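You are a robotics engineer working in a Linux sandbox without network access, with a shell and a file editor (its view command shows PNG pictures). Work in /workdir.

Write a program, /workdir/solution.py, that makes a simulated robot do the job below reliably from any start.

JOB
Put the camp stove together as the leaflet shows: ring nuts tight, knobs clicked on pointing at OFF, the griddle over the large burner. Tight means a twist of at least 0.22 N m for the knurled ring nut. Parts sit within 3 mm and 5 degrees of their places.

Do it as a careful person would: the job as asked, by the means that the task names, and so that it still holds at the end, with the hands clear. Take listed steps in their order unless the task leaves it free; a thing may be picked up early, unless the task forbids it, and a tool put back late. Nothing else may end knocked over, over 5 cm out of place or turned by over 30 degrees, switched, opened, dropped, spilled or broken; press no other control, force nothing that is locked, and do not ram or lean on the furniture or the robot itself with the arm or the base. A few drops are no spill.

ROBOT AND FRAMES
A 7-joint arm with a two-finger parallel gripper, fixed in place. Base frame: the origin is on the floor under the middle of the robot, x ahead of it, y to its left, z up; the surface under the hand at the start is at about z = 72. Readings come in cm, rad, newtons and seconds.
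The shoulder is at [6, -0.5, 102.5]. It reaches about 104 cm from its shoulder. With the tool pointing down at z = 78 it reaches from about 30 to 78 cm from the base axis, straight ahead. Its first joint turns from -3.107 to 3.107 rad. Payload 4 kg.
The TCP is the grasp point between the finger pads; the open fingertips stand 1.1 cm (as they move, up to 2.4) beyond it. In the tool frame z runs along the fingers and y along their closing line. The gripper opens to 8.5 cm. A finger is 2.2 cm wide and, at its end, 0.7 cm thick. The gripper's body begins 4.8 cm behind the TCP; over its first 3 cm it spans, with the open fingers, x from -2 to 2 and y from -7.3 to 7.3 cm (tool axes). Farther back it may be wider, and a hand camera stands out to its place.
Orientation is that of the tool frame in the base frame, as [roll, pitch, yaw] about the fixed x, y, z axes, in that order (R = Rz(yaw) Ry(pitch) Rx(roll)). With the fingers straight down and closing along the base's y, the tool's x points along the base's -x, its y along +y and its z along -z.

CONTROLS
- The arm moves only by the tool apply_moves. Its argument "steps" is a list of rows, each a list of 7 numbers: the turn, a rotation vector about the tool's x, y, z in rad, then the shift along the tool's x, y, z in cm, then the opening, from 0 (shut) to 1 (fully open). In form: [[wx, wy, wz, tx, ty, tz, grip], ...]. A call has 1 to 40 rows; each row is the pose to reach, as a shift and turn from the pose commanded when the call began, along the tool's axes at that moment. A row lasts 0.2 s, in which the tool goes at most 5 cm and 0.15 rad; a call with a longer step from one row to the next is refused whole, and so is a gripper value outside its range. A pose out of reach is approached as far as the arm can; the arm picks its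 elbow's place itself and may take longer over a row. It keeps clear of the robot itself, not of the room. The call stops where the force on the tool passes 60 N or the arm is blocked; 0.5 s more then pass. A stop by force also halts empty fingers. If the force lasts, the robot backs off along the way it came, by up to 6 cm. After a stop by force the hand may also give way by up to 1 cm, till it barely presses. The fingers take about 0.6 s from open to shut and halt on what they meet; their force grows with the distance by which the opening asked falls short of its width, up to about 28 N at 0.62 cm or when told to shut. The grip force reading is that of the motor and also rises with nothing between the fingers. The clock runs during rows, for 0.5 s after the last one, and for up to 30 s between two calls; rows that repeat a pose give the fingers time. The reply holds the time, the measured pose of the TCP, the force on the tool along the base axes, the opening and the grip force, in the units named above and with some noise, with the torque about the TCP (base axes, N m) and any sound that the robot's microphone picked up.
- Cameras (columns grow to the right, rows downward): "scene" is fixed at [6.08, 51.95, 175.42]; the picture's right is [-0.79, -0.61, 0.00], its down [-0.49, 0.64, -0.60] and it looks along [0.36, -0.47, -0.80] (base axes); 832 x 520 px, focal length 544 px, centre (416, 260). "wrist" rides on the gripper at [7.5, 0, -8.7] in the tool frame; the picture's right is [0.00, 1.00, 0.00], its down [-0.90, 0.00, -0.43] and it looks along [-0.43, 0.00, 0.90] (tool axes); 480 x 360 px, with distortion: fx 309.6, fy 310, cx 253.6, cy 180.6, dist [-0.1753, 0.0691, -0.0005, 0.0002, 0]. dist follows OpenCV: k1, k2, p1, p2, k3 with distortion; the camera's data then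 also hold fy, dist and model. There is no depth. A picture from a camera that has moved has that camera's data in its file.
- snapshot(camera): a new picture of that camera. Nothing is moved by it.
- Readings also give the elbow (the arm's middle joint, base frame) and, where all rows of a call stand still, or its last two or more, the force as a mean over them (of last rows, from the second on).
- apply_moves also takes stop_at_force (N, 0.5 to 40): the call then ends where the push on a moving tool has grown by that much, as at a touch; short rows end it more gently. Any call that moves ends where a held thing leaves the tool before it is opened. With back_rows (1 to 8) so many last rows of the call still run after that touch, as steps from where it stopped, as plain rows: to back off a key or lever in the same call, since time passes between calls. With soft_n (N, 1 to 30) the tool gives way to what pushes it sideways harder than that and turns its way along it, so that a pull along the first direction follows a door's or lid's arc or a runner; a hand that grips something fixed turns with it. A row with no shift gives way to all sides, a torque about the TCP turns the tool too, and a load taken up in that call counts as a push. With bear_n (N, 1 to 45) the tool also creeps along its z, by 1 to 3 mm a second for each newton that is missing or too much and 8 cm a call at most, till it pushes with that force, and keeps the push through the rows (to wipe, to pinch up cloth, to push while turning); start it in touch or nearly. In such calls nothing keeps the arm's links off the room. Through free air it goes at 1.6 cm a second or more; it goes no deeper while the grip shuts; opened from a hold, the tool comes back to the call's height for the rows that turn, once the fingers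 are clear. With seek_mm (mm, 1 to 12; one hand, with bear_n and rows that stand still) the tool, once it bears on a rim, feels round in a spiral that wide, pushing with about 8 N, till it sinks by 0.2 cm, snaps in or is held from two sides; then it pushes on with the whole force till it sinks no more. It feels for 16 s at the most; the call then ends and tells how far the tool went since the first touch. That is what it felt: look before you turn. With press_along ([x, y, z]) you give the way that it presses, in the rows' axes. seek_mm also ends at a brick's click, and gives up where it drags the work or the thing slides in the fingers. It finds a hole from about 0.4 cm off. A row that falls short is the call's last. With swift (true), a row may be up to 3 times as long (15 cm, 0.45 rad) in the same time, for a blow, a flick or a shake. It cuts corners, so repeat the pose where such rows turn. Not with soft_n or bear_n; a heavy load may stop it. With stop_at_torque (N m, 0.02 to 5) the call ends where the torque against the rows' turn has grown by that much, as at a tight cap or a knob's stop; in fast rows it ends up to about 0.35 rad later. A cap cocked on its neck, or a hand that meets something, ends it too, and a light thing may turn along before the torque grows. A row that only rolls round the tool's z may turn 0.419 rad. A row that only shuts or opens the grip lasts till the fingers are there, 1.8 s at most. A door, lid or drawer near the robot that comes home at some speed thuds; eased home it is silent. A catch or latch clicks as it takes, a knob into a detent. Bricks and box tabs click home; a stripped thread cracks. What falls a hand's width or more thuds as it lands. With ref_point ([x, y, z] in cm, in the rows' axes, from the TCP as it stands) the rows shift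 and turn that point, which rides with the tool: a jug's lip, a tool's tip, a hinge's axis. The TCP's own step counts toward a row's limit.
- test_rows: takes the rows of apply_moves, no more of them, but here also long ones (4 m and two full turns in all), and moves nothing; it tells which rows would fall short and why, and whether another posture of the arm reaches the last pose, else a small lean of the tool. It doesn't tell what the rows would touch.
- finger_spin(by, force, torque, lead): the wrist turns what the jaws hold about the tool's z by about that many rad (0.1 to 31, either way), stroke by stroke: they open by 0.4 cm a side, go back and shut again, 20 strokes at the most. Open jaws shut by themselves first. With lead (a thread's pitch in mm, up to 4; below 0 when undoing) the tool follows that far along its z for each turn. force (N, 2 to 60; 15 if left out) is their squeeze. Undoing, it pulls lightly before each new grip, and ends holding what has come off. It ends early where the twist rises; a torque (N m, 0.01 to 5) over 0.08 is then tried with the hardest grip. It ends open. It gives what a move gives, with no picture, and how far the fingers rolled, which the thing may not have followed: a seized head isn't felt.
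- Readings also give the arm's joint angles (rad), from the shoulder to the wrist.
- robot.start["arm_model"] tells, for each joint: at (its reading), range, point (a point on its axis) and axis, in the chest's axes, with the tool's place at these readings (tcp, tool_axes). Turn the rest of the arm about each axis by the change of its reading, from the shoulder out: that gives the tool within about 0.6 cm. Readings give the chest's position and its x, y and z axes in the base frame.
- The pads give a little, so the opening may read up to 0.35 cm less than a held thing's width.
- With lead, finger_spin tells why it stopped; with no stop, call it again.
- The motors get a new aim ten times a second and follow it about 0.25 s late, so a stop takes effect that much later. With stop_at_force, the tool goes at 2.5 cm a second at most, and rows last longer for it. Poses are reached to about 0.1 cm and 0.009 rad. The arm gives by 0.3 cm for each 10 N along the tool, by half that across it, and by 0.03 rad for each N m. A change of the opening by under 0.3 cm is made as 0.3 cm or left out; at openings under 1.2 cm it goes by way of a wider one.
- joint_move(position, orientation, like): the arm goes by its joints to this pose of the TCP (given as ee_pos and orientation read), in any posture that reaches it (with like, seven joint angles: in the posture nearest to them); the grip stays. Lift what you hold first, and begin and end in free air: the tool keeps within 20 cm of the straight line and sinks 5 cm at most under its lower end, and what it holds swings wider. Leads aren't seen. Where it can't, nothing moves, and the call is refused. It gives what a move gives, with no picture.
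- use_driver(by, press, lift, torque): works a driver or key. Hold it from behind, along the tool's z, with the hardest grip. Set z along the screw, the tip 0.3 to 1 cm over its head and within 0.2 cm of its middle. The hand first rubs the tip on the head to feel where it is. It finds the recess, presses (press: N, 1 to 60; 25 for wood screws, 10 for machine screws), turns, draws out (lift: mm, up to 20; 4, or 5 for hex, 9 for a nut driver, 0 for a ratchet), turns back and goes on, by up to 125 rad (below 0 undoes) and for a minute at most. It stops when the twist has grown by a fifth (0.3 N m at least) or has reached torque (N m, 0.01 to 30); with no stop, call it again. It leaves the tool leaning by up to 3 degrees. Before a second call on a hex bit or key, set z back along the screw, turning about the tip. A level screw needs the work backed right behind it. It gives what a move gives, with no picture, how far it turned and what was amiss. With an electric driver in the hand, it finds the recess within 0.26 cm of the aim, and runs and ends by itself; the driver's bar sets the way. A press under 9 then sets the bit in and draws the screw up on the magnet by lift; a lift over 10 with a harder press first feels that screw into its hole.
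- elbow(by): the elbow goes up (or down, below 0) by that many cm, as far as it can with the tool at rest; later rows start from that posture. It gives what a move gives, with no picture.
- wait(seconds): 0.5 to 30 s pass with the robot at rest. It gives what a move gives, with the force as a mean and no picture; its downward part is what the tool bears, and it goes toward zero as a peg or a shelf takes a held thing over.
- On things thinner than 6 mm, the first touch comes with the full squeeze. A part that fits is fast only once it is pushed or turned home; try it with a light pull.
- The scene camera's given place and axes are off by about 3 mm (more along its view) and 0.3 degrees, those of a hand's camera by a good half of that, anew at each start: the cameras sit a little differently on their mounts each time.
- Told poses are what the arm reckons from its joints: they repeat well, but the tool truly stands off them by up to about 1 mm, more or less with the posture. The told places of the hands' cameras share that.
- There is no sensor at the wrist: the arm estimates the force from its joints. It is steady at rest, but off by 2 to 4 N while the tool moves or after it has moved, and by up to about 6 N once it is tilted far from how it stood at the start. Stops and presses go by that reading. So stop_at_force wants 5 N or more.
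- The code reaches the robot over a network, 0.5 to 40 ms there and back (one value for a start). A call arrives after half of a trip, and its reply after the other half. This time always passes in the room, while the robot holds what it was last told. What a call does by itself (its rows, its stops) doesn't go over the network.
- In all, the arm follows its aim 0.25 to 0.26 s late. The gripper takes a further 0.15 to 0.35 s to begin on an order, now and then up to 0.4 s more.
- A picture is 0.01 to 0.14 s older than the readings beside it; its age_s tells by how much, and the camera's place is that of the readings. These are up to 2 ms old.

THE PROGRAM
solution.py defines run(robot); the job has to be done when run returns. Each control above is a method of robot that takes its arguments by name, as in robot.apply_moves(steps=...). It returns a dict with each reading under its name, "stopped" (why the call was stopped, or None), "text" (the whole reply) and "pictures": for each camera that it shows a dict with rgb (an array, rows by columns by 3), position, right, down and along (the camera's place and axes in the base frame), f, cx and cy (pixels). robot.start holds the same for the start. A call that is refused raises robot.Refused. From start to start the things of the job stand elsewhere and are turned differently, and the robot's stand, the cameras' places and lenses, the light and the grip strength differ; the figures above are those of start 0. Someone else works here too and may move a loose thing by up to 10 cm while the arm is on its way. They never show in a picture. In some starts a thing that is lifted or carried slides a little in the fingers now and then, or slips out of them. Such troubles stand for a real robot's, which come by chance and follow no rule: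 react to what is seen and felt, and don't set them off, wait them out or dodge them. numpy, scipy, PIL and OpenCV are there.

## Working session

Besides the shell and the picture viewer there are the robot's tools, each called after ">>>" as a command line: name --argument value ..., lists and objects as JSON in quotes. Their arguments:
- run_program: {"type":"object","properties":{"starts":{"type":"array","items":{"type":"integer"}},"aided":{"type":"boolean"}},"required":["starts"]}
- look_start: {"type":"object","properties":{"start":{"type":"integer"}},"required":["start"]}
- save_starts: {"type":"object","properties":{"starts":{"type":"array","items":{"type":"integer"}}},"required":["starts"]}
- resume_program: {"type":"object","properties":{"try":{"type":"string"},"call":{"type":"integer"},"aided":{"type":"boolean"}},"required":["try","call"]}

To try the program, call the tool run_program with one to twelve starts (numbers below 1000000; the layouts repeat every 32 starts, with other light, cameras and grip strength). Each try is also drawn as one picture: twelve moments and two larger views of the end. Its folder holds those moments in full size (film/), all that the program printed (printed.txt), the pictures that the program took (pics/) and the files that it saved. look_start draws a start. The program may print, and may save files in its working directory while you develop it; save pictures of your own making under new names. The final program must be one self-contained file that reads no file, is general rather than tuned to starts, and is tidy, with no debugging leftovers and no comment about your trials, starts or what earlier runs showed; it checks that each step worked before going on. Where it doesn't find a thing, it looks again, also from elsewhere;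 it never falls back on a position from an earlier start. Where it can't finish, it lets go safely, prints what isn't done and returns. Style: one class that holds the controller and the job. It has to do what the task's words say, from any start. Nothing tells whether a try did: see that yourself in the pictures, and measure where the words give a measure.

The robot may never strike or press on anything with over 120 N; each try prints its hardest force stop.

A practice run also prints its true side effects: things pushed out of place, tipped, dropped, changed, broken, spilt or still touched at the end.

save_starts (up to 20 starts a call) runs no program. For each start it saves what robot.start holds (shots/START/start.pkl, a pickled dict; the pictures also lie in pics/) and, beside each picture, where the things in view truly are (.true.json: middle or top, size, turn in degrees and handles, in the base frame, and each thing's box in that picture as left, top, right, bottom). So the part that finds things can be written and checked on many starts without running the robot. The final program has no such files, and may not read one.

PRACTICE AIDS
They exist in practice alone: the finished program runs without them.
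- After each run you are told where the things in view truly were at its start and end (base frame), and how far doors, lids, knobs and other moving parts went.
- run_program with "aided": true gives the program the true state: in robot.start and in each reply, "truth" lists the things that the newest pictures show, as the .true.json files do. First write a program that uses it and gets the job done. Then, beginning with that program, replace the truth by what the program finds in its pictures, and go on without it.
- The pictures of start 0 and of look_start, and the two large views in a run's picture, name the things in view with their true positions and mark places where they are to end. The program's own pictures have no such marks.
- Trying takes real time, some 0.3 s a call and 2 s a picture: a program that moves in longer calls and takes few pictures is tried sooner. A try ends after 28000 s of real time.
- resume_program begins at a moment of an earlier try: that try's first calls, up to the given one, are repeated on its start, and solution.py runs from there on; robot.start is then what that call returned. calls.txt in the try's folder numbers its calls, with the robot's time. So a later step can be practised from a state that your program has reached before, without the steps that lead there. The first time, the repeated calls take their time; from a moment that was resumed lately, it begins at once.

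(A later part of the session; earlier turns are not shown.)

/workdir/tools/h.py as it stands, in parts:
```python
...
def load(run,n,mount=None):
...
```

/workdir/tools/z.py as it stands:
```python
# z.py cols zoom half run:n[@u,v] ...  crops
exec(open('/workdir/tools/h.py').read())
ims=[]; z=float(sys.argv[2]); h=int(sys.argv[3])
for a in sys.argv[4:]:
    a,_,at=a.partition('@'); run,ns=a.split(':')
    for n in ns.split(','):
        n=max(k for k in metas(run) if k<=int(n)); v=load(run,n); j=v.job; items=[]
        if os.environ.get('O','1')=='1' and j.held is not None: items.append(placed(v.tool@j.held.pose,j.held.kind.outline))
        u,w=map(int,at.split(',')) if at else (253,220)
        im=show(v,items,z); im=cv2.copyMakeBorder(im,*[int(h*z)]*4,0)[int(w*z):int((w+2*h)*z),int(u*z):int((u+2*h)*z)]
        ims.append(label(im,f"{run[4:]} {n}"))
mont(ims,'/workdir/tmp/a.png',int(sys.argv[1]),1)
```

```bash
cd /workdir; for s in 51 57; do echo == $s; grep -E "STEP|MISHAP|SKIP|SLIP|STOP a|HEARD|OUT OF" runs/018_start$s/log.txt | cut -c1-170 | awk '!s[substr($0,14,60)]++' | head -50; done
```

```text
== 51
[  42   66.9] STEP 0 drip bowl
[  85  126.0] MISHAP in put_on/lower : the drip bowl does not go home | ['m0.82 s0.64 [-10.5   26.26  96.11] [ 42.8   9.5 -90.1]', 'm0.82 s0.64 [-10.5   26.25  96.27] [ 4
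[ 119  193.6] STEP 1 drip bowl
[ 139  224.8] STEP 2 ring nut
[ 161  442.1] STEP 3 ring nut
[ 183  654.6] STEP 4 large burner cup
[ 201  677.4] STEP 5 small burner cup
[ 219  700.5] STEP 6 large flame ring
[ 237  725.5] STEP 7 small flame ring
[ 255  749.4] STEP 8 large burner top
[ 273  775.0] STEP 9 small burner top
[ 291  799.5] STEP 10 pan support
[ 332  841.8] MISHAP in put_on/lower : the pan support does not go home | ['m0.15 s0.79 [-53.66  52.8   60.46] [  16.3   16.1 -129.4]', 'm0.23 s0.87 [-41.55  53.07  67.77
[ 359  895.6] OUT OF REACH put_on/lower [56.76, 14.03, 85.54] [0.188, 0.714, -0.136, 1.47, 0.11, 0.977, 0.445]
[ 361  897.0] MISHAP in put_on/lower : the arm fell short of a pose | []
[ 364  906.1] SLIP pan support tool [55.76, -11.95, 81.26] since grip 21.4 moved [ 11.49 -59.25   3.64]
[ 364  906.1] STOP apply_moves stopped in row 26: the held thing left the tool; the commanded pose is now the measured one w 0.0 F [2.4, 0.0, 1.3]
[ 364  906.1] MISHAP in recover/set_down : a move was stopped: stopped in row 26: the held thing left the tool; the commanded pose is now the measured one | []
[ 442 1041.9] MISHAP in find : no pan support was found | ['m0.48 s0.82 [0.13 0.08 0.  ] [ 0.   0.  -1.1]', 'm0.30 s0.42 [0.29 0.25 0.  ] [0. 0. 0.]']
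[ 471 1089.8] MISHAP in pick/confirm : the pan support is not where it was | ['m0.23 s1.00 [0.02 0.   0.  ] [ 0.  0. -0.]']
[ 508 1147.5] MISHAP in find : no pan support was found | ['m0.46 s0.79 [0.13 0.06 0.  ] [ 0.   0.  -0.7]', 'm0.32 s0.45 [-0.04  0.13  0.  ] [0. 0. 0.]']
[ 537 1194.1] SKIP pan support the pan support is not where it was
[ 537 1194.1] STEP 11 pan support
[ 573 1250.3] MISHAP in find : no pan support was found | ['m0.48 s0.80 [0.14 0.07 0.  ] [ 0.   0.  -0.5]', 'm0.28 s0.45 [-0.13  0.14  0.  ] [0. 0. 0.]']
[ 610 1307.1] MISHAP in find : no pan support was found | ['m0.27 s0.50 [0.05 0.04 0.  ] [0. 0. 0.]', 'm0.12 s1.00 [0.2  0.04 0.  ] [0. 0. 0.]']
[ 647 1365.2] MISHAP in find : no pan support was found | ['m0.84 s0.66 [-0.09 -0.17  0.  ] [  0.    0.  -74.9]', 'm0.72 s0.74 [-0.05 -0.    0.  ] [ 0.   0.  -3.9]']
[ 721 1480.3] MISHAP in find : no pan support was found | ['m0.30 s0.67 [-0.03 -0.14  0.  ] [0. 0. 0.]', 'm0.30 s0.73 [-0.05  0.07  0.  ] [0. 0. 0.]']
[ 758 1536.7] MISHAP in find : no pan support was found | ['m0.24 s0.53 [-0.11  0.21  0.  ] [0. 0. 0.]', 'm0.21 s1.00 [ 0.1 -0.1  0. ] [0. 0. 0.]']
[ 795 1593.8] MISHAP in find : no pan support was found | ['m0.86 s0.62 [-0.17 -0.33  0.  ] [  0.    0.  -74.8]', 'm0.72 s0.74 [-0.05 -0.    0.  ] [ 0.   0.  -3.9]']
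[ 824 1642.8] STEP 12 knob
[ 841 1670.6] HEARD snap put_on/snap_on/press_down
[ 845 1674.8] STEP 13 knob
[ 866 1705.4] STEP 14 griddle
[ 868 1709.1] MISHAP in pick/confirm : the griddle is not where it was | ['m0.33 s0.94 [0.02 0.09 0.  ] [ 0.  0. -0.]']
[ 891 1743.6] MISHAP in put_on/check_seat : the griddle is not in its place | ['m0.36 s0.84 [-0.09  0.18 -0.2 ] [-0.8 -1.1 -2.4]', 'm0.31 s0.86 [-0.06  0.14 -0.24] [-0.8 
[ 936 1818.1] MISHAP in find : no griddle was found | ['m0.35 s0.44 [ 0.22 -0.13  0.  ] [0. 0. 0.]', 'm0.29 s0.69 [0.09 0.03 0.  ] [0. 0. 0.]']
[ 973 1874.0] MISHAP in find : no griddle was found | ['m0.23 s0.61 [ 0.14 -0.14  0.  ] [0. 0. 0.]', 'm0.33 s0.58 [-0.05  0.2   0.  ] [0. 0. 0.]']
[1010 1930.2] MISHAP in find : no griddle was found | ['m0.12 s1.00 [0.04 0.07 0.  ] [0. 0. 0.]', 'm0.19 s1.00 [0.08 0.07 0.  ] [0. 0. 0.]']
[1047 1987.6] MISHAP in find : no griddle was found | ['m0.45 s0.53 [0.06 0.3  0.  ] [0. 0. 0.]', 'm0.25 s0.52 [0.37 0.06 0.  ] [0. 0. 0.]']
[1084 2044.1] MISHAP in find : no griddle was found | ['m0.20 s1.00 [-0.04 -0.34  0.  ] [0. 0. 0.]', 'm0.19 s0.95 [-0.04  0.1   0.  ] [0. 0. 0.]']
[1121 2101.5] MISHAP in find : no griddle was found | ['m0.34 s0.52 [-0.02 -0.05  0.  ] [0. 0. 0.]', 'm0.35 s0.61 [-0.05 -0.05  0.  ] [0. 0. 0.]']
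[1121 2101.5] SKIP griddle no griddle was found
[1121 2101.5] STEP 15 short wind shield
[1125 2116.3] MISHAP in pick/plan : there is no way to take the short wind shield | []
[1176 2257.9] SKIP short wind shield there is no way to take the short wind shield
[1176 2257.9] STEP 16 short wind shield
[1201 2303.4] STEP 17 long wind shield
== 57
[  41   65.6] STEP 0 drip bowl
[  61  110.2] STEP 1 drip bowl
[  79  137.3] STEP 2 ring nut
[ 101  349.5] STEP 3 ring nut
[ 124  579.0] STEP 4 large burner cup
[ 142  604.7] STEP 5 small burner cup
[ 160  629.2] STEP 6 large flame ring
[ 178  653.9] STEP 7 small flame ring
[ 183  660.1] MISHAP in pick/confirm : the small flame ring is not where it was | ['m0.15 s1.00 [-0.05  0.08  0.  ] [0. 0. 0.]']
[ 212  705.2] STEP 8 large burner top
[ 230  729.3] STEP 9 small burner top
[ 248  755.5] STEP 10 pan support
[ 267  780.3] MISHAP in put_on/lower : the pan support does not go home | ['m0.24 s0.80 [-79.28 -31.62  36.36] [-54.3   0.8  75.9]', 'm0.51 s0.81 [-72.68 -32.8   47.96] [
[ 323  897.6] SLIP pan support tool [30.78, 42.28, 90.57] since grip 7.0 moved [-13.16  21.26  12.94]
[ 323  897.6] STOP apply_moves stopped in row 23: the held thing left the tool; the commanded pose is now the measured one w 0.0 F [1.5, -0.7, -0.8]
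[ 323  897.6] MISHAP in put_on : a move was stopped: stopped in row 23: the held thing left the tool; the commanded pose is now the measured one | []
[ 348  941.1] OUT OF REACH put_on/lower [29.77, 43.54, 85.97] [0.932, 0.646, -0.206, 1.606, 0.148, 0.899, 0.443]
[ 350  942.5] MISHAP in put_on/lower : the arm fell short of a pose | []
[ 376  989.5] SLIP pan support tool [34.82, 35.92, 90.55] since grip 6.1 moved [-4.99 18.16 12.92]
[ 376  989.5] STOP apply_moves stopped in row 19: the held thing left the tool; the commanded pose is now the measured one w 0.0 F [1.2, -0.1, -1.1]
[ 376  989.5] MISHAP in put_on : a move was stopped: stopped in row 19: the held thing left the tool; the commanded pose is now the measured one | []
[ 421 1069.8] MISHAP in find : no pan support was found | ['m0.24 s0.47 [ 0.11 -0.11  0.  ] [0. 0. 0.]', 'm0.25 s1.00 [ 0.13 -0.14  0.  ] [0. 0. 0.]']
[ 458 1130.6] MISHAP in find : no pan support was found | ['m0.82 s0.59 [-0. -0.  0.] [ 0.   0.  -2.9]', 'm0.31 s0.52 [-0.24  0.07  0.  ] [0. 0. 0.]']
[ 495 1190.4] MISHAP in find : no pan support was found | ['m0.32 s0.58 [ 0.12 -0.19  0.  ] [0. 0. 0.]', 'm0.28 s0.66 [ 0.25 -0.01  0.  ] [0. 0. 0.]']
[ 495 1190.4] SKIP pan support no pan support was found
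[ 495 1190.4] STEP 11 pan support
[ 531 1248.8] MISHAP in find : no pan support was found | ['m0.83 s0.67 [-0.21 -0.46  0.  ] [ 0.   0.  54.3]', 'm0.78 s0.59 [-0.02 -0.    0.  ] [ 0.   0.  -2.8]']
[ 568 1308.8] MISHAP in find : no pan support was found | ['m0.27 s0.46 [-0.11 -0.07  0.  ] [0. 0. 0.]', 'm0.38 s0.52 [-0.46  0.18  0.  ] [0. 0. 0.]']
[ 605 1369.8] MISHAP in find : no pan support was found | ['m0.82 s0.67 [-0.14 -0.38  0.  ] [ 0.   0.  54.2]', 'm0.81 s0.59 [-0.01 -0.    0.  ] [ 0.  0. -3.]']
[ 642 1433.0] MISHAP in find : no pan support was found | ['m0.25 s0.75 [ 0.07 -0.01  0.  ] [0. 0. 0.]', 'm0.32 s0.53 [-0.01  0.    0.  ] [0. 0. 0.]']
[ 679 1495.9] MISHAP in find : no pan support was found | ['m0.82 s0.70 [-0.12 -0.23  0.  ] [ 0.   0.  54.1]', 'm0.82 s0.61 [-0.01 -0.    0.  ] [ 0.   0.  -1.2]']
[ 716 1556.5] MISHAP in find : no pan support was found | ['m0.33 s0.58 [ 0.32 -0.13  0.  ] [0. 0. 0.]', 'm0.25 s0.47 [0.09 0.17 0.  ] [0. 0. 0.]']
[ 753 1616.2] MISHAP in find : no pan support was found | ['m0.83 s0.69 [-0.13 -0.31  0.  ] [ 0.  0. 54.]', 'm0.82 s0.60 [ 0.01 -0.    0.  ] [ 0.   0.  -1.4]']
[ 790 1675.5] MISHAP in find : no pan support was found | ['m0.31 s0.58 [0.11 0.22 0.  ] [0. 0. 0.]', 'm0.24 s0.45 [ 0.09 -0.35  0.  ] [0. 0. 0.]']
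[ 790 1675.5] STEP 12 knob
[ 807 1708.0] HEARD snap put_on/snap_on/press_down
[ 811 1712.2] STEP 13 knob
[ 827 1737.9] OUT OF REACH put_on/lower [32.52, 33.47, 82.08] [0.536, 0.658, -0.368, 1.819, 0.086, 0.761, 1.827]
[ 829 1739.3] MISHAP in put_on/lower : the arm fell short of a pose | ['m0.59 s0.85 [ 27.23 -43.87  74.43] [-2.7  4.7 47.5]', 'm0.90 s1.00 [0.02 0.01 0.  ] [ 0.   0.  -3.
[ 832 1746.1] SLIP knob tool [43.16, 27.59, 88.48] since grip 22.9 moved [ 41.88 -33.34  13.45]
[ 832 1746.1] STOP apply_moves stopped in row 12: the held thing left the tool; the commanded pose is now the measured one w 2.09 F [1.7, 1.1, -1.2]
[ 832 1746.1] MISHAP in recover/set_down : a move was stopped: stopped in row 12: the held thing left the tool; the commanded pose is now the measured one | []
[ 834 1750.7] HEARD thud, thud, thud find/find_stray/look_at
[ 877 1822.9] MISHAP in find : no knob was found | ['m0.49 s0.56 [ 0.03 -0.01  0.  ] [ 0.   0.  93.5]', 'm0.41 s0.53 [-0.02  0.    0.  ] [0.  0.  3.5]']
[ 914 1882.6] MISHAP in find : no knob was found | ['m0.30 s0.61 [ 0.16 -0.04  0.  ] [0. 0. 0.]', 'm0.27 s0.66 [-0.03  0.07  0.  ] [0. 0. 0.]']
[ 951 1944.8] MISHAP in find : no knob was found | ['m0.45 s0.53 [-0.05  0.05  0.  ] [ 0.   0.  -6.4]', 'm0.33 s0.50 [0.   0.14 0.  ] [0. 0. 0.]']
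[ 988 2005.5] MISHAP in find : no knob was found | ['m0.26 s0.59 [ 0.24 -0.26  0.  ] [0. 0. 0.]', 'm0.22 s1.00 [-0.02 -0.04  0.  ] [0. 0. 0.]']
[1025 2065.5] MISHAP in find : no knob was found | ['m0.77 s0.52 [-0.09 -0.41  0.  ] [ 0.   0.  54.3]', 'm0.80 s0.50 [ 0. -0.  0.] [ 0.   0.  -1.1]']
[1062 2124.9] MISHAP in find : no knob was found | ['m0.26 s0.64 [-0.02 -0.05  0.  ] [0. 0. 0.]', 'm0.31 s0.59 [-0.14 -0.5   0.  ] [0. 0. 0.]']
[1062 2124.9] SKIP knob no knob was found
```

```bash
cd /workdir; sed -n '/STEP 12/,$p' runs/018_start36/log.txt | grep -v "   last" | cut -c1-200 | head -90
```

```text
[ 423 1032.3] STEP 12 knob
[ 423 1032.3]   plan r58 az7 roll-1.62 lean[-0. -0.] room 5.00 cpu 0.1
[ 425 1039.5]   confirm m0.92 s1.00 [0.02 0.07 0.  ] [0.  0.  0.6] TRUE d[-0.08  0.03  0.02] tilt 0 yaw 140.0/-130
[ 425 1039.5]   plan r58 az7 roll-1.61 lean[-0.  0.] room 5.00 cpu 0.1
[ 427 1041.4]   confirm m0.74 s1.00 [0.02 0.03 0.  ] [ 0.   0.  -0.8] TRUE d[-0.09  0.06  0.02] tilt 0 yaw 140.0/-131
[ 432 1047.0]   picked w 3.0 [0.81, 0.88] vs plan [-0.07  0.08 -0.  ] [-0.2  0.1  1.4] free [-0.06 -0.07 -0.19] [ 0.8 -0.8 -0.1]
[ 434 1055.4]   hold SLID m0.37 | m0.38 | m0.54 [-0.23 -0.22 -0.86] [ 8.7 -8.6  0.1] w 3.0 TRUE d[0.11 0.45 0.82] tilt 0 yaw -46.0/45
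[ 434 1055.4]   follow r47 az54 roll0.61 lean[-0. -0.] m0.76 s0.41 [ 0.05  0.04 -0.  ] [ 0.   0.  -0.1] | m0.98 s1.00 [0.03 0.03 0.  ] [ 0.  0. -0.]
[ 436 1057.0]   hold SLID m0.40 | m0.70 | m0.99 [0.34 0.12 0.73] [-9.4  6.6 -0. ] w 3.0 TRUE d[ 0.04  0.07 -0.02] tilt 12 yaw -45.0/45
[ 438 1058.4]   hold  m0.84 | m0.84 | m0.97 [ 0. -0.  0.] [-0.  -0.   0.3] w 3.0 TRUE d[-0.03  0.11 -0.  ] tilt 2 yaw -45.0/46
[ 440 1062.4]   press 6.0 gap 0.13 xy [-0.03  0.  ] stopped [0.5, 1.3, 0.9]
[ 441 1062.4]   hold  m0.89 | m0.88 | m0.98 [ 0. -0.  0.] [ 0.   0.  -0.1] w 3.0 TRUE d[-0.02  0.08 -0.01] tilt 2 yaw -46.0/45
[ 442 1065.0] HEARD snap put_on/snap_on/press_down
[ 442 1065.0]   press 28.0 gap -0.10 xy [ 0.01 -0.01] no stop [-2.9, -3.8, 25.3]
[ 446 1069.4]   seat m0.90 s1.00 [-0.02  0.01  0.  ] [-0.1  0.1 -0.7] TRUE d[-0.06  0.08  0.01] tilt 0 yaw -46.0/45
[ 446 1069.4] STEP 13 knob
[ 446 1069.4]   plan r53 az83 roll1.92 lean[-0. -0.] room 5.00 cpu 0.3
[ 448 1073.5]   confirm m0.92 s1.00 [-0.12 -0.08  0.  ] [0.  0.  1.4] TRUE d[-0.03  0.08  0.02] tilt 0 yaw 180.0/-91
[ 448 1073.5]   plan r54 az83 roll1.94 lean[-0.  0.] room 5.00 cpu 0.2
[ 450 1075.6]   confirm m0.88 s1.00 [-0.03 -0.03  0.  ] [0.  0.  0.1] TRUE d[-0.    0.05  0.02] tilt 0 yaw 180.0/-91
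[ 455 1081.5]   picked w 2.92 [0.8, 0.9] vs plan [ 0.07 -0.03 -0.04] [0.3 0.1 0.5] free [-0.01  0.05 -0.12] [-0.9 -0.3  0. ]
[ 457 1089.2]   hold  m0.93 | m0.93 | m0.99 [0. 0. 0.] [-0.  0.  0.] w 2.92 TRUE d[-4.46  5.   -7.99] tilt 0 yaw -46.0/45
[ 457 1089.2]   follow r47 az47 roll-1.35 lean[ 0. -0.] m0.61 s0.41 [-0.02 -0.   -0.01] [0.  0.  0.1] | m0.98 s1.00 [-0.01  0.01  0.  ] [ 0.  0. -0.]
[ 459 1090.8]   hold  m0.85 | m0.89 | m0.98 [-0.  0.  0.] [ 0.  0. -0.] w 2.92 TRUE d[-5.67  5.75 -1.91] tilt 0 yaw -46.0/45
[ 461 1094.8]   press 6.0 gap 0.15 xy [-0.    0.02] stopped [-1.3, 2.0, 2.0]
[ 462 1094.8]   hold SLID m0.93 | m0.93 | m0.99 [ 0.01 -0.18  0.08] [0.4 0.2 0.2] w 2.92 TRUE d[-5.83  5.79 -0.21] tilt 0 yaw -46.0/45
[ 463 1097.4] HEARD snap put_on/snap_on/press_down
[ 463 1097.4]   press 28.0 gap -0.12 xy [0.03 0.01] no stop [-4.4, -2.5, 23.8]
[ 467 1101.6]   seat m0.94 s1.00 [ 0.01 -0.06  0.03] [0.1 0.  0.2] TRUE d[-5.69  5.7   0.01] tilt 0 yaw -46.0/45
[ 467 1101.6] STEP 14 griddle
[ 467 1101.6]   plan r68 az68 roll-0.11 lean[-0. -0.] room 3.06 cpu 0.0
[ 469 1106.0]   confirm m0.62 s0.92 [0.01 0.13 0.  ] [0. 0. 0.] TRUE d[0.02 0.05 0.  ] tilt 0 yaw 62.0/-28
[ 469 1106.0]   plan r68 az68 roll-0.11 lean[-0.  0.] room 3.11 cpu 0.0
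[ 471 1108.0]   confirm m0.44 s0.77 [-0.01  0.2   0.  ] [0.  0.  1.5] TRUE d[-0.06 -0.13  0.  ] tilt 0 yaw 62.0/-26
[ 476 1113.7]   picked w 0.4 [0.66, 0.67] vs plan [ 0.06 -0.33 -0.  ] [-0.1 -0.2  0.5] free [-0.  0. -0.] [-0.2 -0.1 -0. ]
[ 477 1116.6] SLIP griddle tool [35.96, 58.87, 87.3] since grip 4.5 moved [ 4.53 -4.9  11.68]
[ 477 1116.6] STOP apply_moves stopped in row 11: the held thing left the tool; the commanded pose is now the measured one w 0.0 F [-0.7, 1.5, 0.2]
[ 477 1116.6] MISHAP in put_on : a move was stopped: stopped in row 11: the held thing left the tool; the commanded pose is now the measured one | []
[ 486 1136.3]   plan r67 az71 roll-0.04 lean[-0. -0.] room 5.00 cpu 0.0
[ 488 1141.7]   confirm m0.53 s0.91 [-0.07  0.05  0.  ] [ 0.   0.  -0.1] TRUE d[-0.03  0.03  0.  ] tilt 0 yaw 69.0/-21
[ 488 1141.7]   plan r67 az71 roll-0.04 lean[-0. -0.] room 5.00 cpu 0.0
[ 490 1143.7]   confirm m0.36 s0.80 [-0.02  0.15  0.  ] [0. 0. 0.] TRUE d[-0.07 -0.12  0.  ] tilt 0 yaw 69.0/-21
[ 495 1149.4]   picked w 0.4 [0.42, 0.4] vs plan [ 0.17 -0.03 -0.  ] [0.2 0.3 0.5] free [-0.    0.01  0.01] [0.4 0.  0. ]
[ 497 1154.5]   hold SLID m0.58 | m0.61 [ 0.01 -0.22 -0.38] [-2.4 -0.3  0.1] w 0.4 TRUE d[-0.1  -0.07  0.29] tilt 1 yaw 134.0/45
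[ 497 1154.5]   follow r52 az58 roll1.34 lean[-0.  1.] m0.86 s0.47 [ 0.11 -0.   -0.  ] [ 0.  0. -0.]
[ 499 1156.2]   hold  m0.56 | m0.56  w 0.4 TRUE d[-0.11 -0.06  0.34] tilt 2 yaw 135.0/45
[ 501 1160.0]   press 6.0 gap -0.23 xy [ 0.03 -0.  ] no stop [-0.2, 0.3, 2.9]
[ 504 1163.3]   seat m0.65 s0.94 [-0.13 -0.03 -0.01] [ 0.6 -0.3  0.8] TRUE d[-0.13 -0.1  -0.  ] tilt 0 yaw 135.0/45
[ 504 1163.3] STEP 15 short wind shield
[ 508 1174.4]   shield r67 az56 roll-2.37 lean[13. -3.] m0.81 s0.79 [ 0.02  0.03 -0.01] [0.  0.  0.7] [ 0.32 -0.07 -0.01] [0.  0.  0.7] TRUE d[-0.12 -0.01  0.01] tilt 2 yaw -45.0/-45
[ 508 1174.4]   plan r71 az56 roll-1.75 lean[1. 0.] room 1.43 cpu 0.0
[ 510 1176.5]   confirm m0.75 s0.86 [-0.01 -0.05  0.  ] [0.  0.  0.1] TRUE d[-0.08  0.02  0.01] tilt 2 yaw -45.0/-45
[ 510 1176.5]   plan r71 az56 roll-1.75 lean[ 1. -0.] room 1.47 cpu 0.0
[ 512 1178.6]   confirm m0.73 s0.86 [ 0.   -0.01 -0.01] [0.  0.  0.1] TRUE d[-0.08  0.03  0.01] tilt 2 yaw -45.0/-45
[ 516 1185.0]   picked w 0.24 [0.75, 0.73] vs plan [0. 0. 0.] [0. 0. 0.] free [0. 0. 0.] [0. 0. 0.]
[ 518 1190.3]   hold    w 0.24 TRUE d[-0.03 -0.08  0.04] tilt 0 yaw 45.0/45
[ 518 1190.3]   follow r60 az63 roll-0.31 lean[0. 0.] m0.59 s0.67 [ 0.11 -0.15 -0.01] [0.  0.  0.1]
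[ 520 1191.7]   hold    w 0.24 TRUE d[ 0.01 -0.1   0.01] tilt 0 yaw 45.0/45
[ 522 1196.0]   press 12.0 gap -0.03 xy [0.11 0.02] no stop [0.9, 2.2, 6.8]
[ 529 1206.3]   shield r59 az66 roll1.71 lean[-0.  0.] m0.86 s0.77 [0.04 0.27 0.02] [1.5 0.  0.1] [-0.06  0.04  0.02] [0.  0.  0.1] TRUE d[ 0.07  0.04 -0.02] tilt 0 yaw 45.0/45
[ 529 1206.3]   seat m0.86 s0.77 [0.04 0.27 0.02] [1.5 0.  0.1] TRUE d[ 0.01  0.02 -0.  ] tilt 0 yaw 45.0/45
[ 529 1206.3] STEP 16 short wind shield
[ 533 1217.7]   shield r67 az43 roll-2.38 lean[ 6. -1.] m0.83 s0.78 [ 0.01 -0.    0.  ] [-0.  -0.   0.4] [0.41 0.2  0.  ] [0.  0.  0.4] TRUE d[-0.09 -0.07 -0.  ] tilt 2 yaw -45.0/-45
[ 533 1217.7]   plan r70 az44 roll-1.55 lean[ 1. -0.] room 1.17 cpu 0.0
[ 535 1220.2]   confirm m0.76 s0.85 [-0.01 -0.12 -0.  ] [0. 0. 0.] TRUE d[ 0.01  0.01 -0.  ] tilt 2 yaw -45.0/-45
[ 535 1220.2]   plan r70 az44 roll-1.55 lean[-0.  0.] room 1.12 cpu 0.0
[ 537 1222.2]   confirm m0.70 s0.86 [ 0.   -0.11 -0.01] [ 0.   0.  -0.1] TRUE d[0.08 0.09 0.01] tilt 2 yaw -45.0/-45
[ 541 1229.3]   picked w 0.24 [0.76, 0.7] vs plan [0. 0. 0.] [0. 0. 0.] free [0. 0. 0.] [0. 0. 0.]
[ 543 1234.6]   hold    w 0.24 TRUE d[ 0.   -0.04 -0.04] tilt 0 yaw 45.0/45
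[ 543 1234.6]   follow r58 az35 roll0.17 lean[ 0. -0.] m0.69 s0.71 [-0.01 -0.17 -0.01] [0.  0.  0.1]
[ 545 1236.1]   hold    w 0.24 TRUE d[ 0.   -0.   -0.08] tilt 0 yaw 45.0/45
[ 547 1240.5]   press 12.0 gap 0.07 xy [0.02 0.03] no stop [-0.1, 0.9, 7.9]
[ 554 1251.4]   shield r60 az33 roll-0.85 lean[-0.  0.] m0.87 s0.78 [-0.02 -0.23  0.02] [-1.5  0.   0.1] [-0.02 -0.19  0.02] [0.  0.  0.1] TRUE d[-0.07  0.12 -0.02] tilt 0 yaw 45.0/45
[ 554 1251.4]   seat m0.87 s0.78 [-0.02 -0.23  0.02] [-1.5  0.   0.1] TRUE d[ 0.05 -0.03 -0.  ] tilt 0 yaw 45.0/45
[ 554 1251.4] STEP 17 long wind shield
[ 558 1265.7]   shield r68 az49 roll-2.24 lean[13. -3.] m0.85 s0.72 [ 0.23  0.02 -0.  ] [-0.1  0.   0.6] [ 0.43  0.23 -0.  ] [0.  0.  0.6] TRUE d[-0.26  0.05  0.  ] tilt 3 yaw -45.0/-45
[ 558 1265.7]   plan r74 az50 roll-1.65 lean[6. 0.] room 4.66 cpu 0.0
[ 560 1268.5]   confirm m0.85 s0.76 [0.01 0.02 0.  ] [0. 0. 0.] TRUE d[-0.29  0.04  0.  ] tilt 3 yaw -45.0/-45
[ 560 1268.5]   plan r74 az50 roll-1.65 lean[6. 0.] room 4.63 cpu 0.0
[ 562 1270.5]   confirm m0.81 s0.74 [ 0.    0.02 -0.03] [ 0.  0. -0.] TRUE d[-0.3   0.03  0.04] tilt 3 yaw -45.0/-45
[ 566 1276.9]   picked w 0.24 [0.85, 0.81] vs plan [0. 0. 0.] [0. 0. 0.] free [0. 0. 0.] [0. 0. 0.]
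[ 568 1280.2]   hold    w 0.24 TRUE d[-0.17  0.19  0.03] tilt 0 yaw -45.0/-45
[ 568 1280.2]   follow r64 az49 roll-1.63 lean[-0. -0.] m0.52 s0.67 [ 0.02 -0.   -0.01] [ 0.  0. -0.]
[ 570 1281.6]   hold    w 0.24 TRUE d[-0.19  0.17  0.06] tilt 0 yaw -45.0/-45
[ 572 1285.9]   press 12.0 gap -0.04 xy [ 0.13 -0.12] no stop [1.3, -3.6, 7.1]
[ 579 1306.1]   shield r57 az47 roll-2.43 lean[ 6. -1.] m0.87 s0.75 [ 0.03 -0.04  0.01] [-0.1  0.   0. ] [ 0.03 -0.03  0.01] [0. 0. 0.] TRUE d[-0.01  0.12 -0.01] tilt 0 yaw -45.0/-45
[ 579 1306.1]   seat m0.87 s0.75 [ 0.03 -0.04  0.01] [-0.1  0.   0. ] TRUE d[-0.02  0.07 -0.  ] tilt 0 yaw -45.0/-45
[ 580 1308.4] END fitted 18 cpu 89
```

```bash
cd /workdir; sed -n '/STEP 13/,/SLIP knob/p' runs/018_start57/log.txt | cut -c1-230; grep -h "OUT OF" runs/018_start32/log.txt | cut -c1-200 | head -8; python3 tools/z.py 4 2 90 018_start36:430,434,436,438@253,250 018_start57:821,823,825,827@253,250
```

```text
[ 811 1712.2] STEP 13 knob
[ 811 1712.2]   plan r61 az95 roll-0.00 lean[-0.  0.] room 5.00 cpu 0.2
[ 813 1716.1]   confirm m0.89 s1.00 [0.01 0.05 0.  ] [0.  0.  0.3] 
[ 813 1716.1]   plan r61 az94 roll0.00 lean[-0.  0.] room 5.00 cpu 0.2
[ 815 1718.4]   confirm m0.83 s1.00 [0.   0.02 0.  ] [ 0.   0.  -0.8] 
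[ 820 1724.8]   picked w 2.93 [0.82, 0.89] vs plan [-0.03  0.    0.02] [ 0.3 -0.2  0. ] free [ 0.01 -0.03 -0.09] [ 1.1  0.1 -0. ]
[ 822 1732.8]   hold  m0.90 | m0.90 | m0.98 [0. 0. 0.] [-0.  -0.   1.1] w 2.93 
[ 822 1732.8]   follow r43 az51 roll1.79 lean[0. 0.] m0.81 s0.39 [ 0.02 -0.03 -0.  ] [ 0.   0.  -0.2] | m0.96 s1.00 [0. 0. 0.] [ 0.  0. -0.]
[ 824 1734.4]   hold SLID m0.31 | m0.59 | m0.90 [-0.1   0.47  0.37] [-10.4  -3.1  -3.5] w 2.93 
[ 827 1737.9] OUT OF REACH put_on/lower [32.52, 33.47, 82.08] [0.536, 0.658, -0.368, 1.819, 0.086, 0.761, 1.827]
[ 829 1739.3] MISHAP in put_on/lower : the arm fell short of a pose | ['m0.59 s0.85 [ 27.23 -43.87  74.43] [-2.7  4.7 47.5]', 'm0.90 s1.00 [0.02 0.01 0.  ] [ 0.   0.  -3.5]']
[ 829 1739.3]    last None F [-19.5, 10.2, 20.6] T [-0.2, -1.18, 0.59] w 2.93 miss [ 0.38  0.16 -0.19] [-0.3 -0.4 -0.4] q [0.527, 0.66, -0.372, 1.819, 0.082, 0.757, 1.831]
[ 832 1746.1] SLIP knob tool [43.16, 27.59, 88.48] since grip 22.9 moved [ 41.88 -33.34  13.45]
[ 255  738.1] OUT OF REACH put_on [47.29, 2.35, 90.93] [-0.098, 0.422, -0.209, 1.812, 0.108, 0.929, 0.639]
[ 260  742.1] OUT OF REACH put_on/lower [47.36, 2.52, 85.72] [-0.072, 0.513, -0.188, 1.873, 0.138, 0.784, 0.597]
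[ 265  746.0] OUT OF REACH put_on/lower [47.97, 3.19, 85.63] [-0.279, 0.468, -0.326, 2.023, 0.007, 0.522, 0.789]
[ 333  854.2] OUT OF REACH put_on/lower [47.23, 2.33, 85.91] [0.061, 0.492, -0.005, 1.888, 0.026, 0.77, 0.702]
[ 355  872.2] OUT OF REACH put_on/lower [47.85, 3.02, 86.45] [-0.375, 0.422, -0.257, 2.157, -0.628, 0.394, 1.501]
[ 385  925.3] OUT OF REACH put_on/lower [47.91, 10.15, 86.32] [0.464, 0.499, 0.351, 1.885, -0.286, 0.761, -0.737]
[ 390  931.0] OUT OF REACH recover [47.3, 9.15, 88.06] [0.51, 0.499, 0.403, 1.819, -0.218, 0.897, -0.806]
[ 395  939.8] OUT OF REACH recover/set_down [62.28, 19.42, 81.77] [0.367, 0.89, 0.091, 1.225, -0.099, 1.035, 0.002]
```

View /workdir/tmp/a.png

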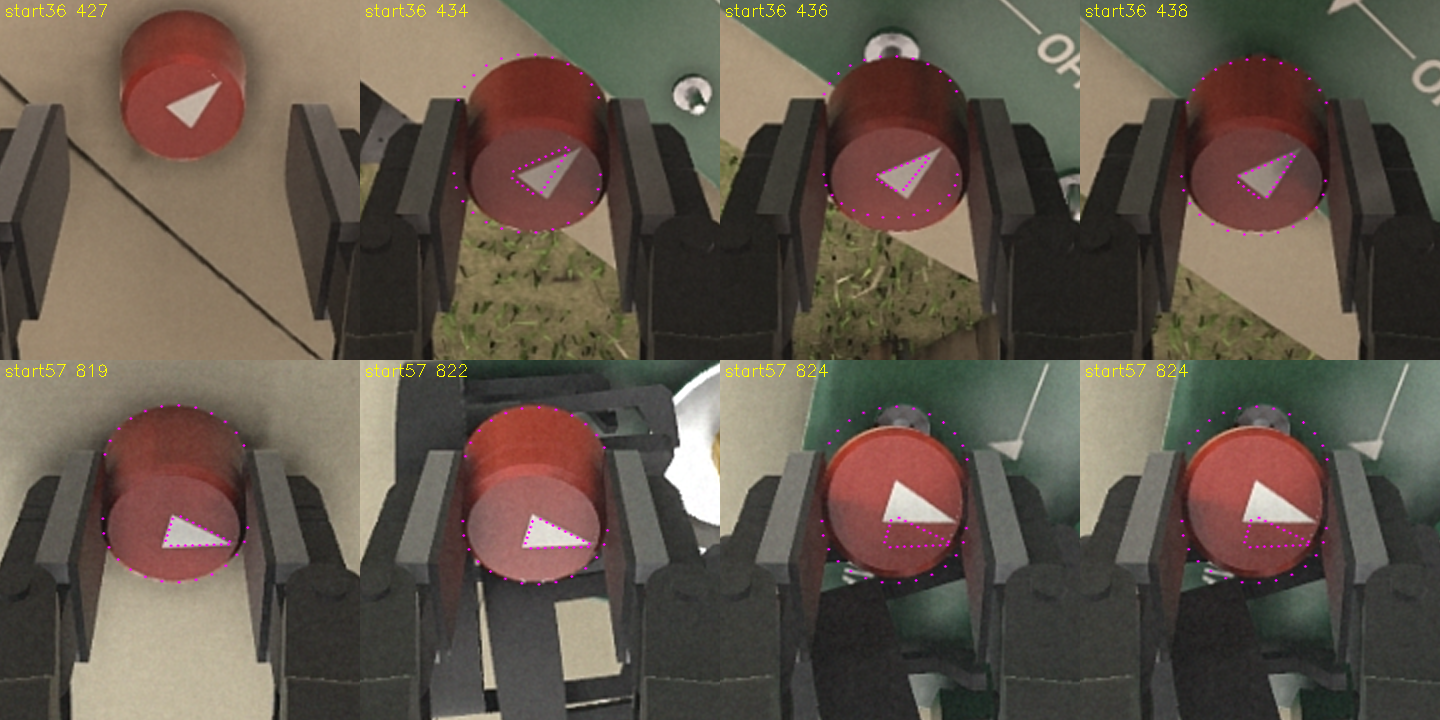

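```bash
cd /workdir; grep -nE "STEP|MISHAP|last|SLIP|STOP a|OUT OF|REFUSED" runs/018_start41/log.txt | cut -c1-250 | head -24; python3 - <<'E'
import pickle,numpy as np
np.set_printoptions(precision=2,suppress=True,linewidth=200)
m=pickle.load(open('/workdir/runs/018_start41/meta.pkl','rb'))
c=[x for x in m['calls'] if 'set_down' in x[2]][:8]
for x in c: print(x)
E
```

```text
5:[  41   67.4] STEP 0 drip bowl
17:[  61  111.2] STEP 1 drip bowl
28:[  80  141.8] STEP 2 ring nut
43:[ 102  355.9] STEP 3 ring nut
58:[ 124  568.3] STEP 4 large burner cup
69:[ 142  593.3] STEP 5 small burner cup
80:[ 160  616.7] STEP 6 large flame ring
91:[ 179  643.0] STEP 7 small flame ring
102:[ 197  668.2] STEP 8 large burner top
113:[ 215  692.4] STEP 9 small burner top
124:[ 233  716.0] STEP 10 pan support
135:[ 252  738.8] MISHAP in put_on/lower : the pan support does not go home | ['m0.27 s0.78 [-81.31 -31.46  36.73] [-33.5 -33.1 -10.5]', 'm0.39 s0.72 [-71.68 -33.37  53.  ] [-45.4 -21.5  -9.2]']
136:[ 252  738.8]    last None F [0.2, -10.6, 9.6] T [-0.08, 0.33, 0.14] w 0.44 miss [ 0.08  0.01 -0.  ] [ 0.2  0.4 -0.2] q [0.312, 0.661, -0.705, 2.105, 0.201, 0.026, 0.567]
138:[ 258  757.1] STOP apply_moves stopped in row 3: the arm was blocked (arm near the robot's body); the commanded pose is now the measured one w 2.41 F [-2.2, 2.9, -2.1]
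139:[ 258  757.1] MISHAP in recover/set_down : a move was stopped: stopped in row 3: the arm was blocked (arm near the robot's body); the commanded pose is now the measured one | []
140:[ 258  757.1]    last stopped in row 3: the arm was blocked (arm near the robot's body); the commanded pose is now the measured one F [-2.2, 2.9, -2.1] T [-0.25, -0.45, -0.32] w 2.41 miss [-0.05  0.03  5.7 ] [ 0.1  0.  -0.1] q [1.901, 1.218, 0.58
150:[ 283  798.5] MISHAP in put_on/lower : the pan support does not go home | ['m0.54 s0.85 [-78.09  47.96  22.39] [0.2 1.  0.3]', 'm0.54 s0.85 [-77.99  47.96  22.24] [0.2 0.9 0.3]']
151:[ 283  798.5]    last None F [-1.8, 3.1, -4.1] T [-0.36, -0.14, -0.53] w 0.48 miss [ 0.03 -0.   -0.02] [-0.1 -0.2  0.1] q [1.925, 0.871, 0.358, 1.735, 0.89, 0.923, -2.358]
153:[ 291  823.9] OUT OF REACH find/find_stray/look_at [52.49, 15.08, 92.42] [0.997, 1.452, 2.149, 1.63, 1.738, -2.049, -3.061]
154:[ 292  824.9] OUT OF REACH find/find_stray/look_at [52.44, 14.89, 92.4] [0.993, 1.449, 2.147, 1.634, 1.74, -2.047, -3.056]
155:[ 293  825.8] OUT OF REACH find/find_stray/look_at [52.45, 14.73, 92.43] [0.988, 1.445, 2.142, 1.634, 1.742, -2.051, -3.065]
156:[ 294  826.6] OUT OF REACH find/find_stray/look_at [52.45, 14.73, 92.43] [0.988, 1.445, 2.142, 1.634, 1.742, -2.051, -3.065]
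157:[ 295  827.6] OUT OF REACH find/find_stray/look_at [52.34, 14.52, 92.42] [0.986, 1.445, 2.142, 1.639, 1.745, -2.049, -3.058]
158:[ 296  828.5] OUT OF REACH find/find_stray/look_at [52.32, 14.4, 92.32] [0.981, 1.442, 2.136, 1.641, 1.744, -2.051, -3.06]
(255, 'apply_moves', 'recover/set_down', [23.41, 68.15, 81.17], [3.126, -0.815, 0.262], [1.892, 1.162, 0.581, 1.114, 0.377, 0.84, -1.658], [-1.1, 2.6, -4.3], None)
(256, 'apply_moves', 'recover/set_down/press_down', [23.36, 68.05, 77.72], [3.128, -0.826, 0.26], [1.902, 1.225, 0.593, 1.115, 0.375, 0.799, -1.707], [-2.1, 3.2, -0.6], None)
(257, 'apply_moves', 'recover/set_down', [23.38, 68.01, 77.73], [3.128, -0.826, 0.26], [1.902, 1.223, 0.593, 1.119, 0.375, 0.796, -1.707], [-1.3, 3.0, -1.9], None)
(258, 'apply_moves', 'recover/set_down', [23.16, 67.96, 77.78], [3.126, -0.817, 0.263], [1.901, 1.218, 0.586, 1.119, 0.374, 0.799, -1.7], [-2.2, 2.9, -2.1], "stopped in row 3: the arm was blocked (arm near the robot's body); the commanded pose is now the measured one")
(285, 'apply_moves', 'recover/set_down', [50.24, 12.68, 81.12], [3.14, -0.947, 1.57], [-0.714, 1.075, -0.698, 1.799, 2.665, -0.724, -0.916], [1.6, 2.5, -5.7], None)
(286, 'apply_moves', 'recover/set_down/press_down', [50.26, 12.58, 77.57], [3.138, -0.96, 1.569], [-0.688, 1.145, -0.639, 1.78, 2.618, -0.705, -0.813], [4.1, 1.1, -1.5], None)
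(287, 'apply_moves', 'recover/set_down', [50.18, 12.68, 77.47], [3.131, -0.951, 1.576], [-0.684, 1.141, -0.641, 1.789, 2.616, -0.693, -0.812], [3.8, 2.1, -1.5], None)
(288, 'apply_moves', 'recover/set_down', [50.18, 7.7, 81.01], [3.131, -0.951, 1.576], [-0.761, 1.058, -0.614, 1.749, 2.656, -0.85, -0.841], [2.1, 2.6, -3.2], None)
```

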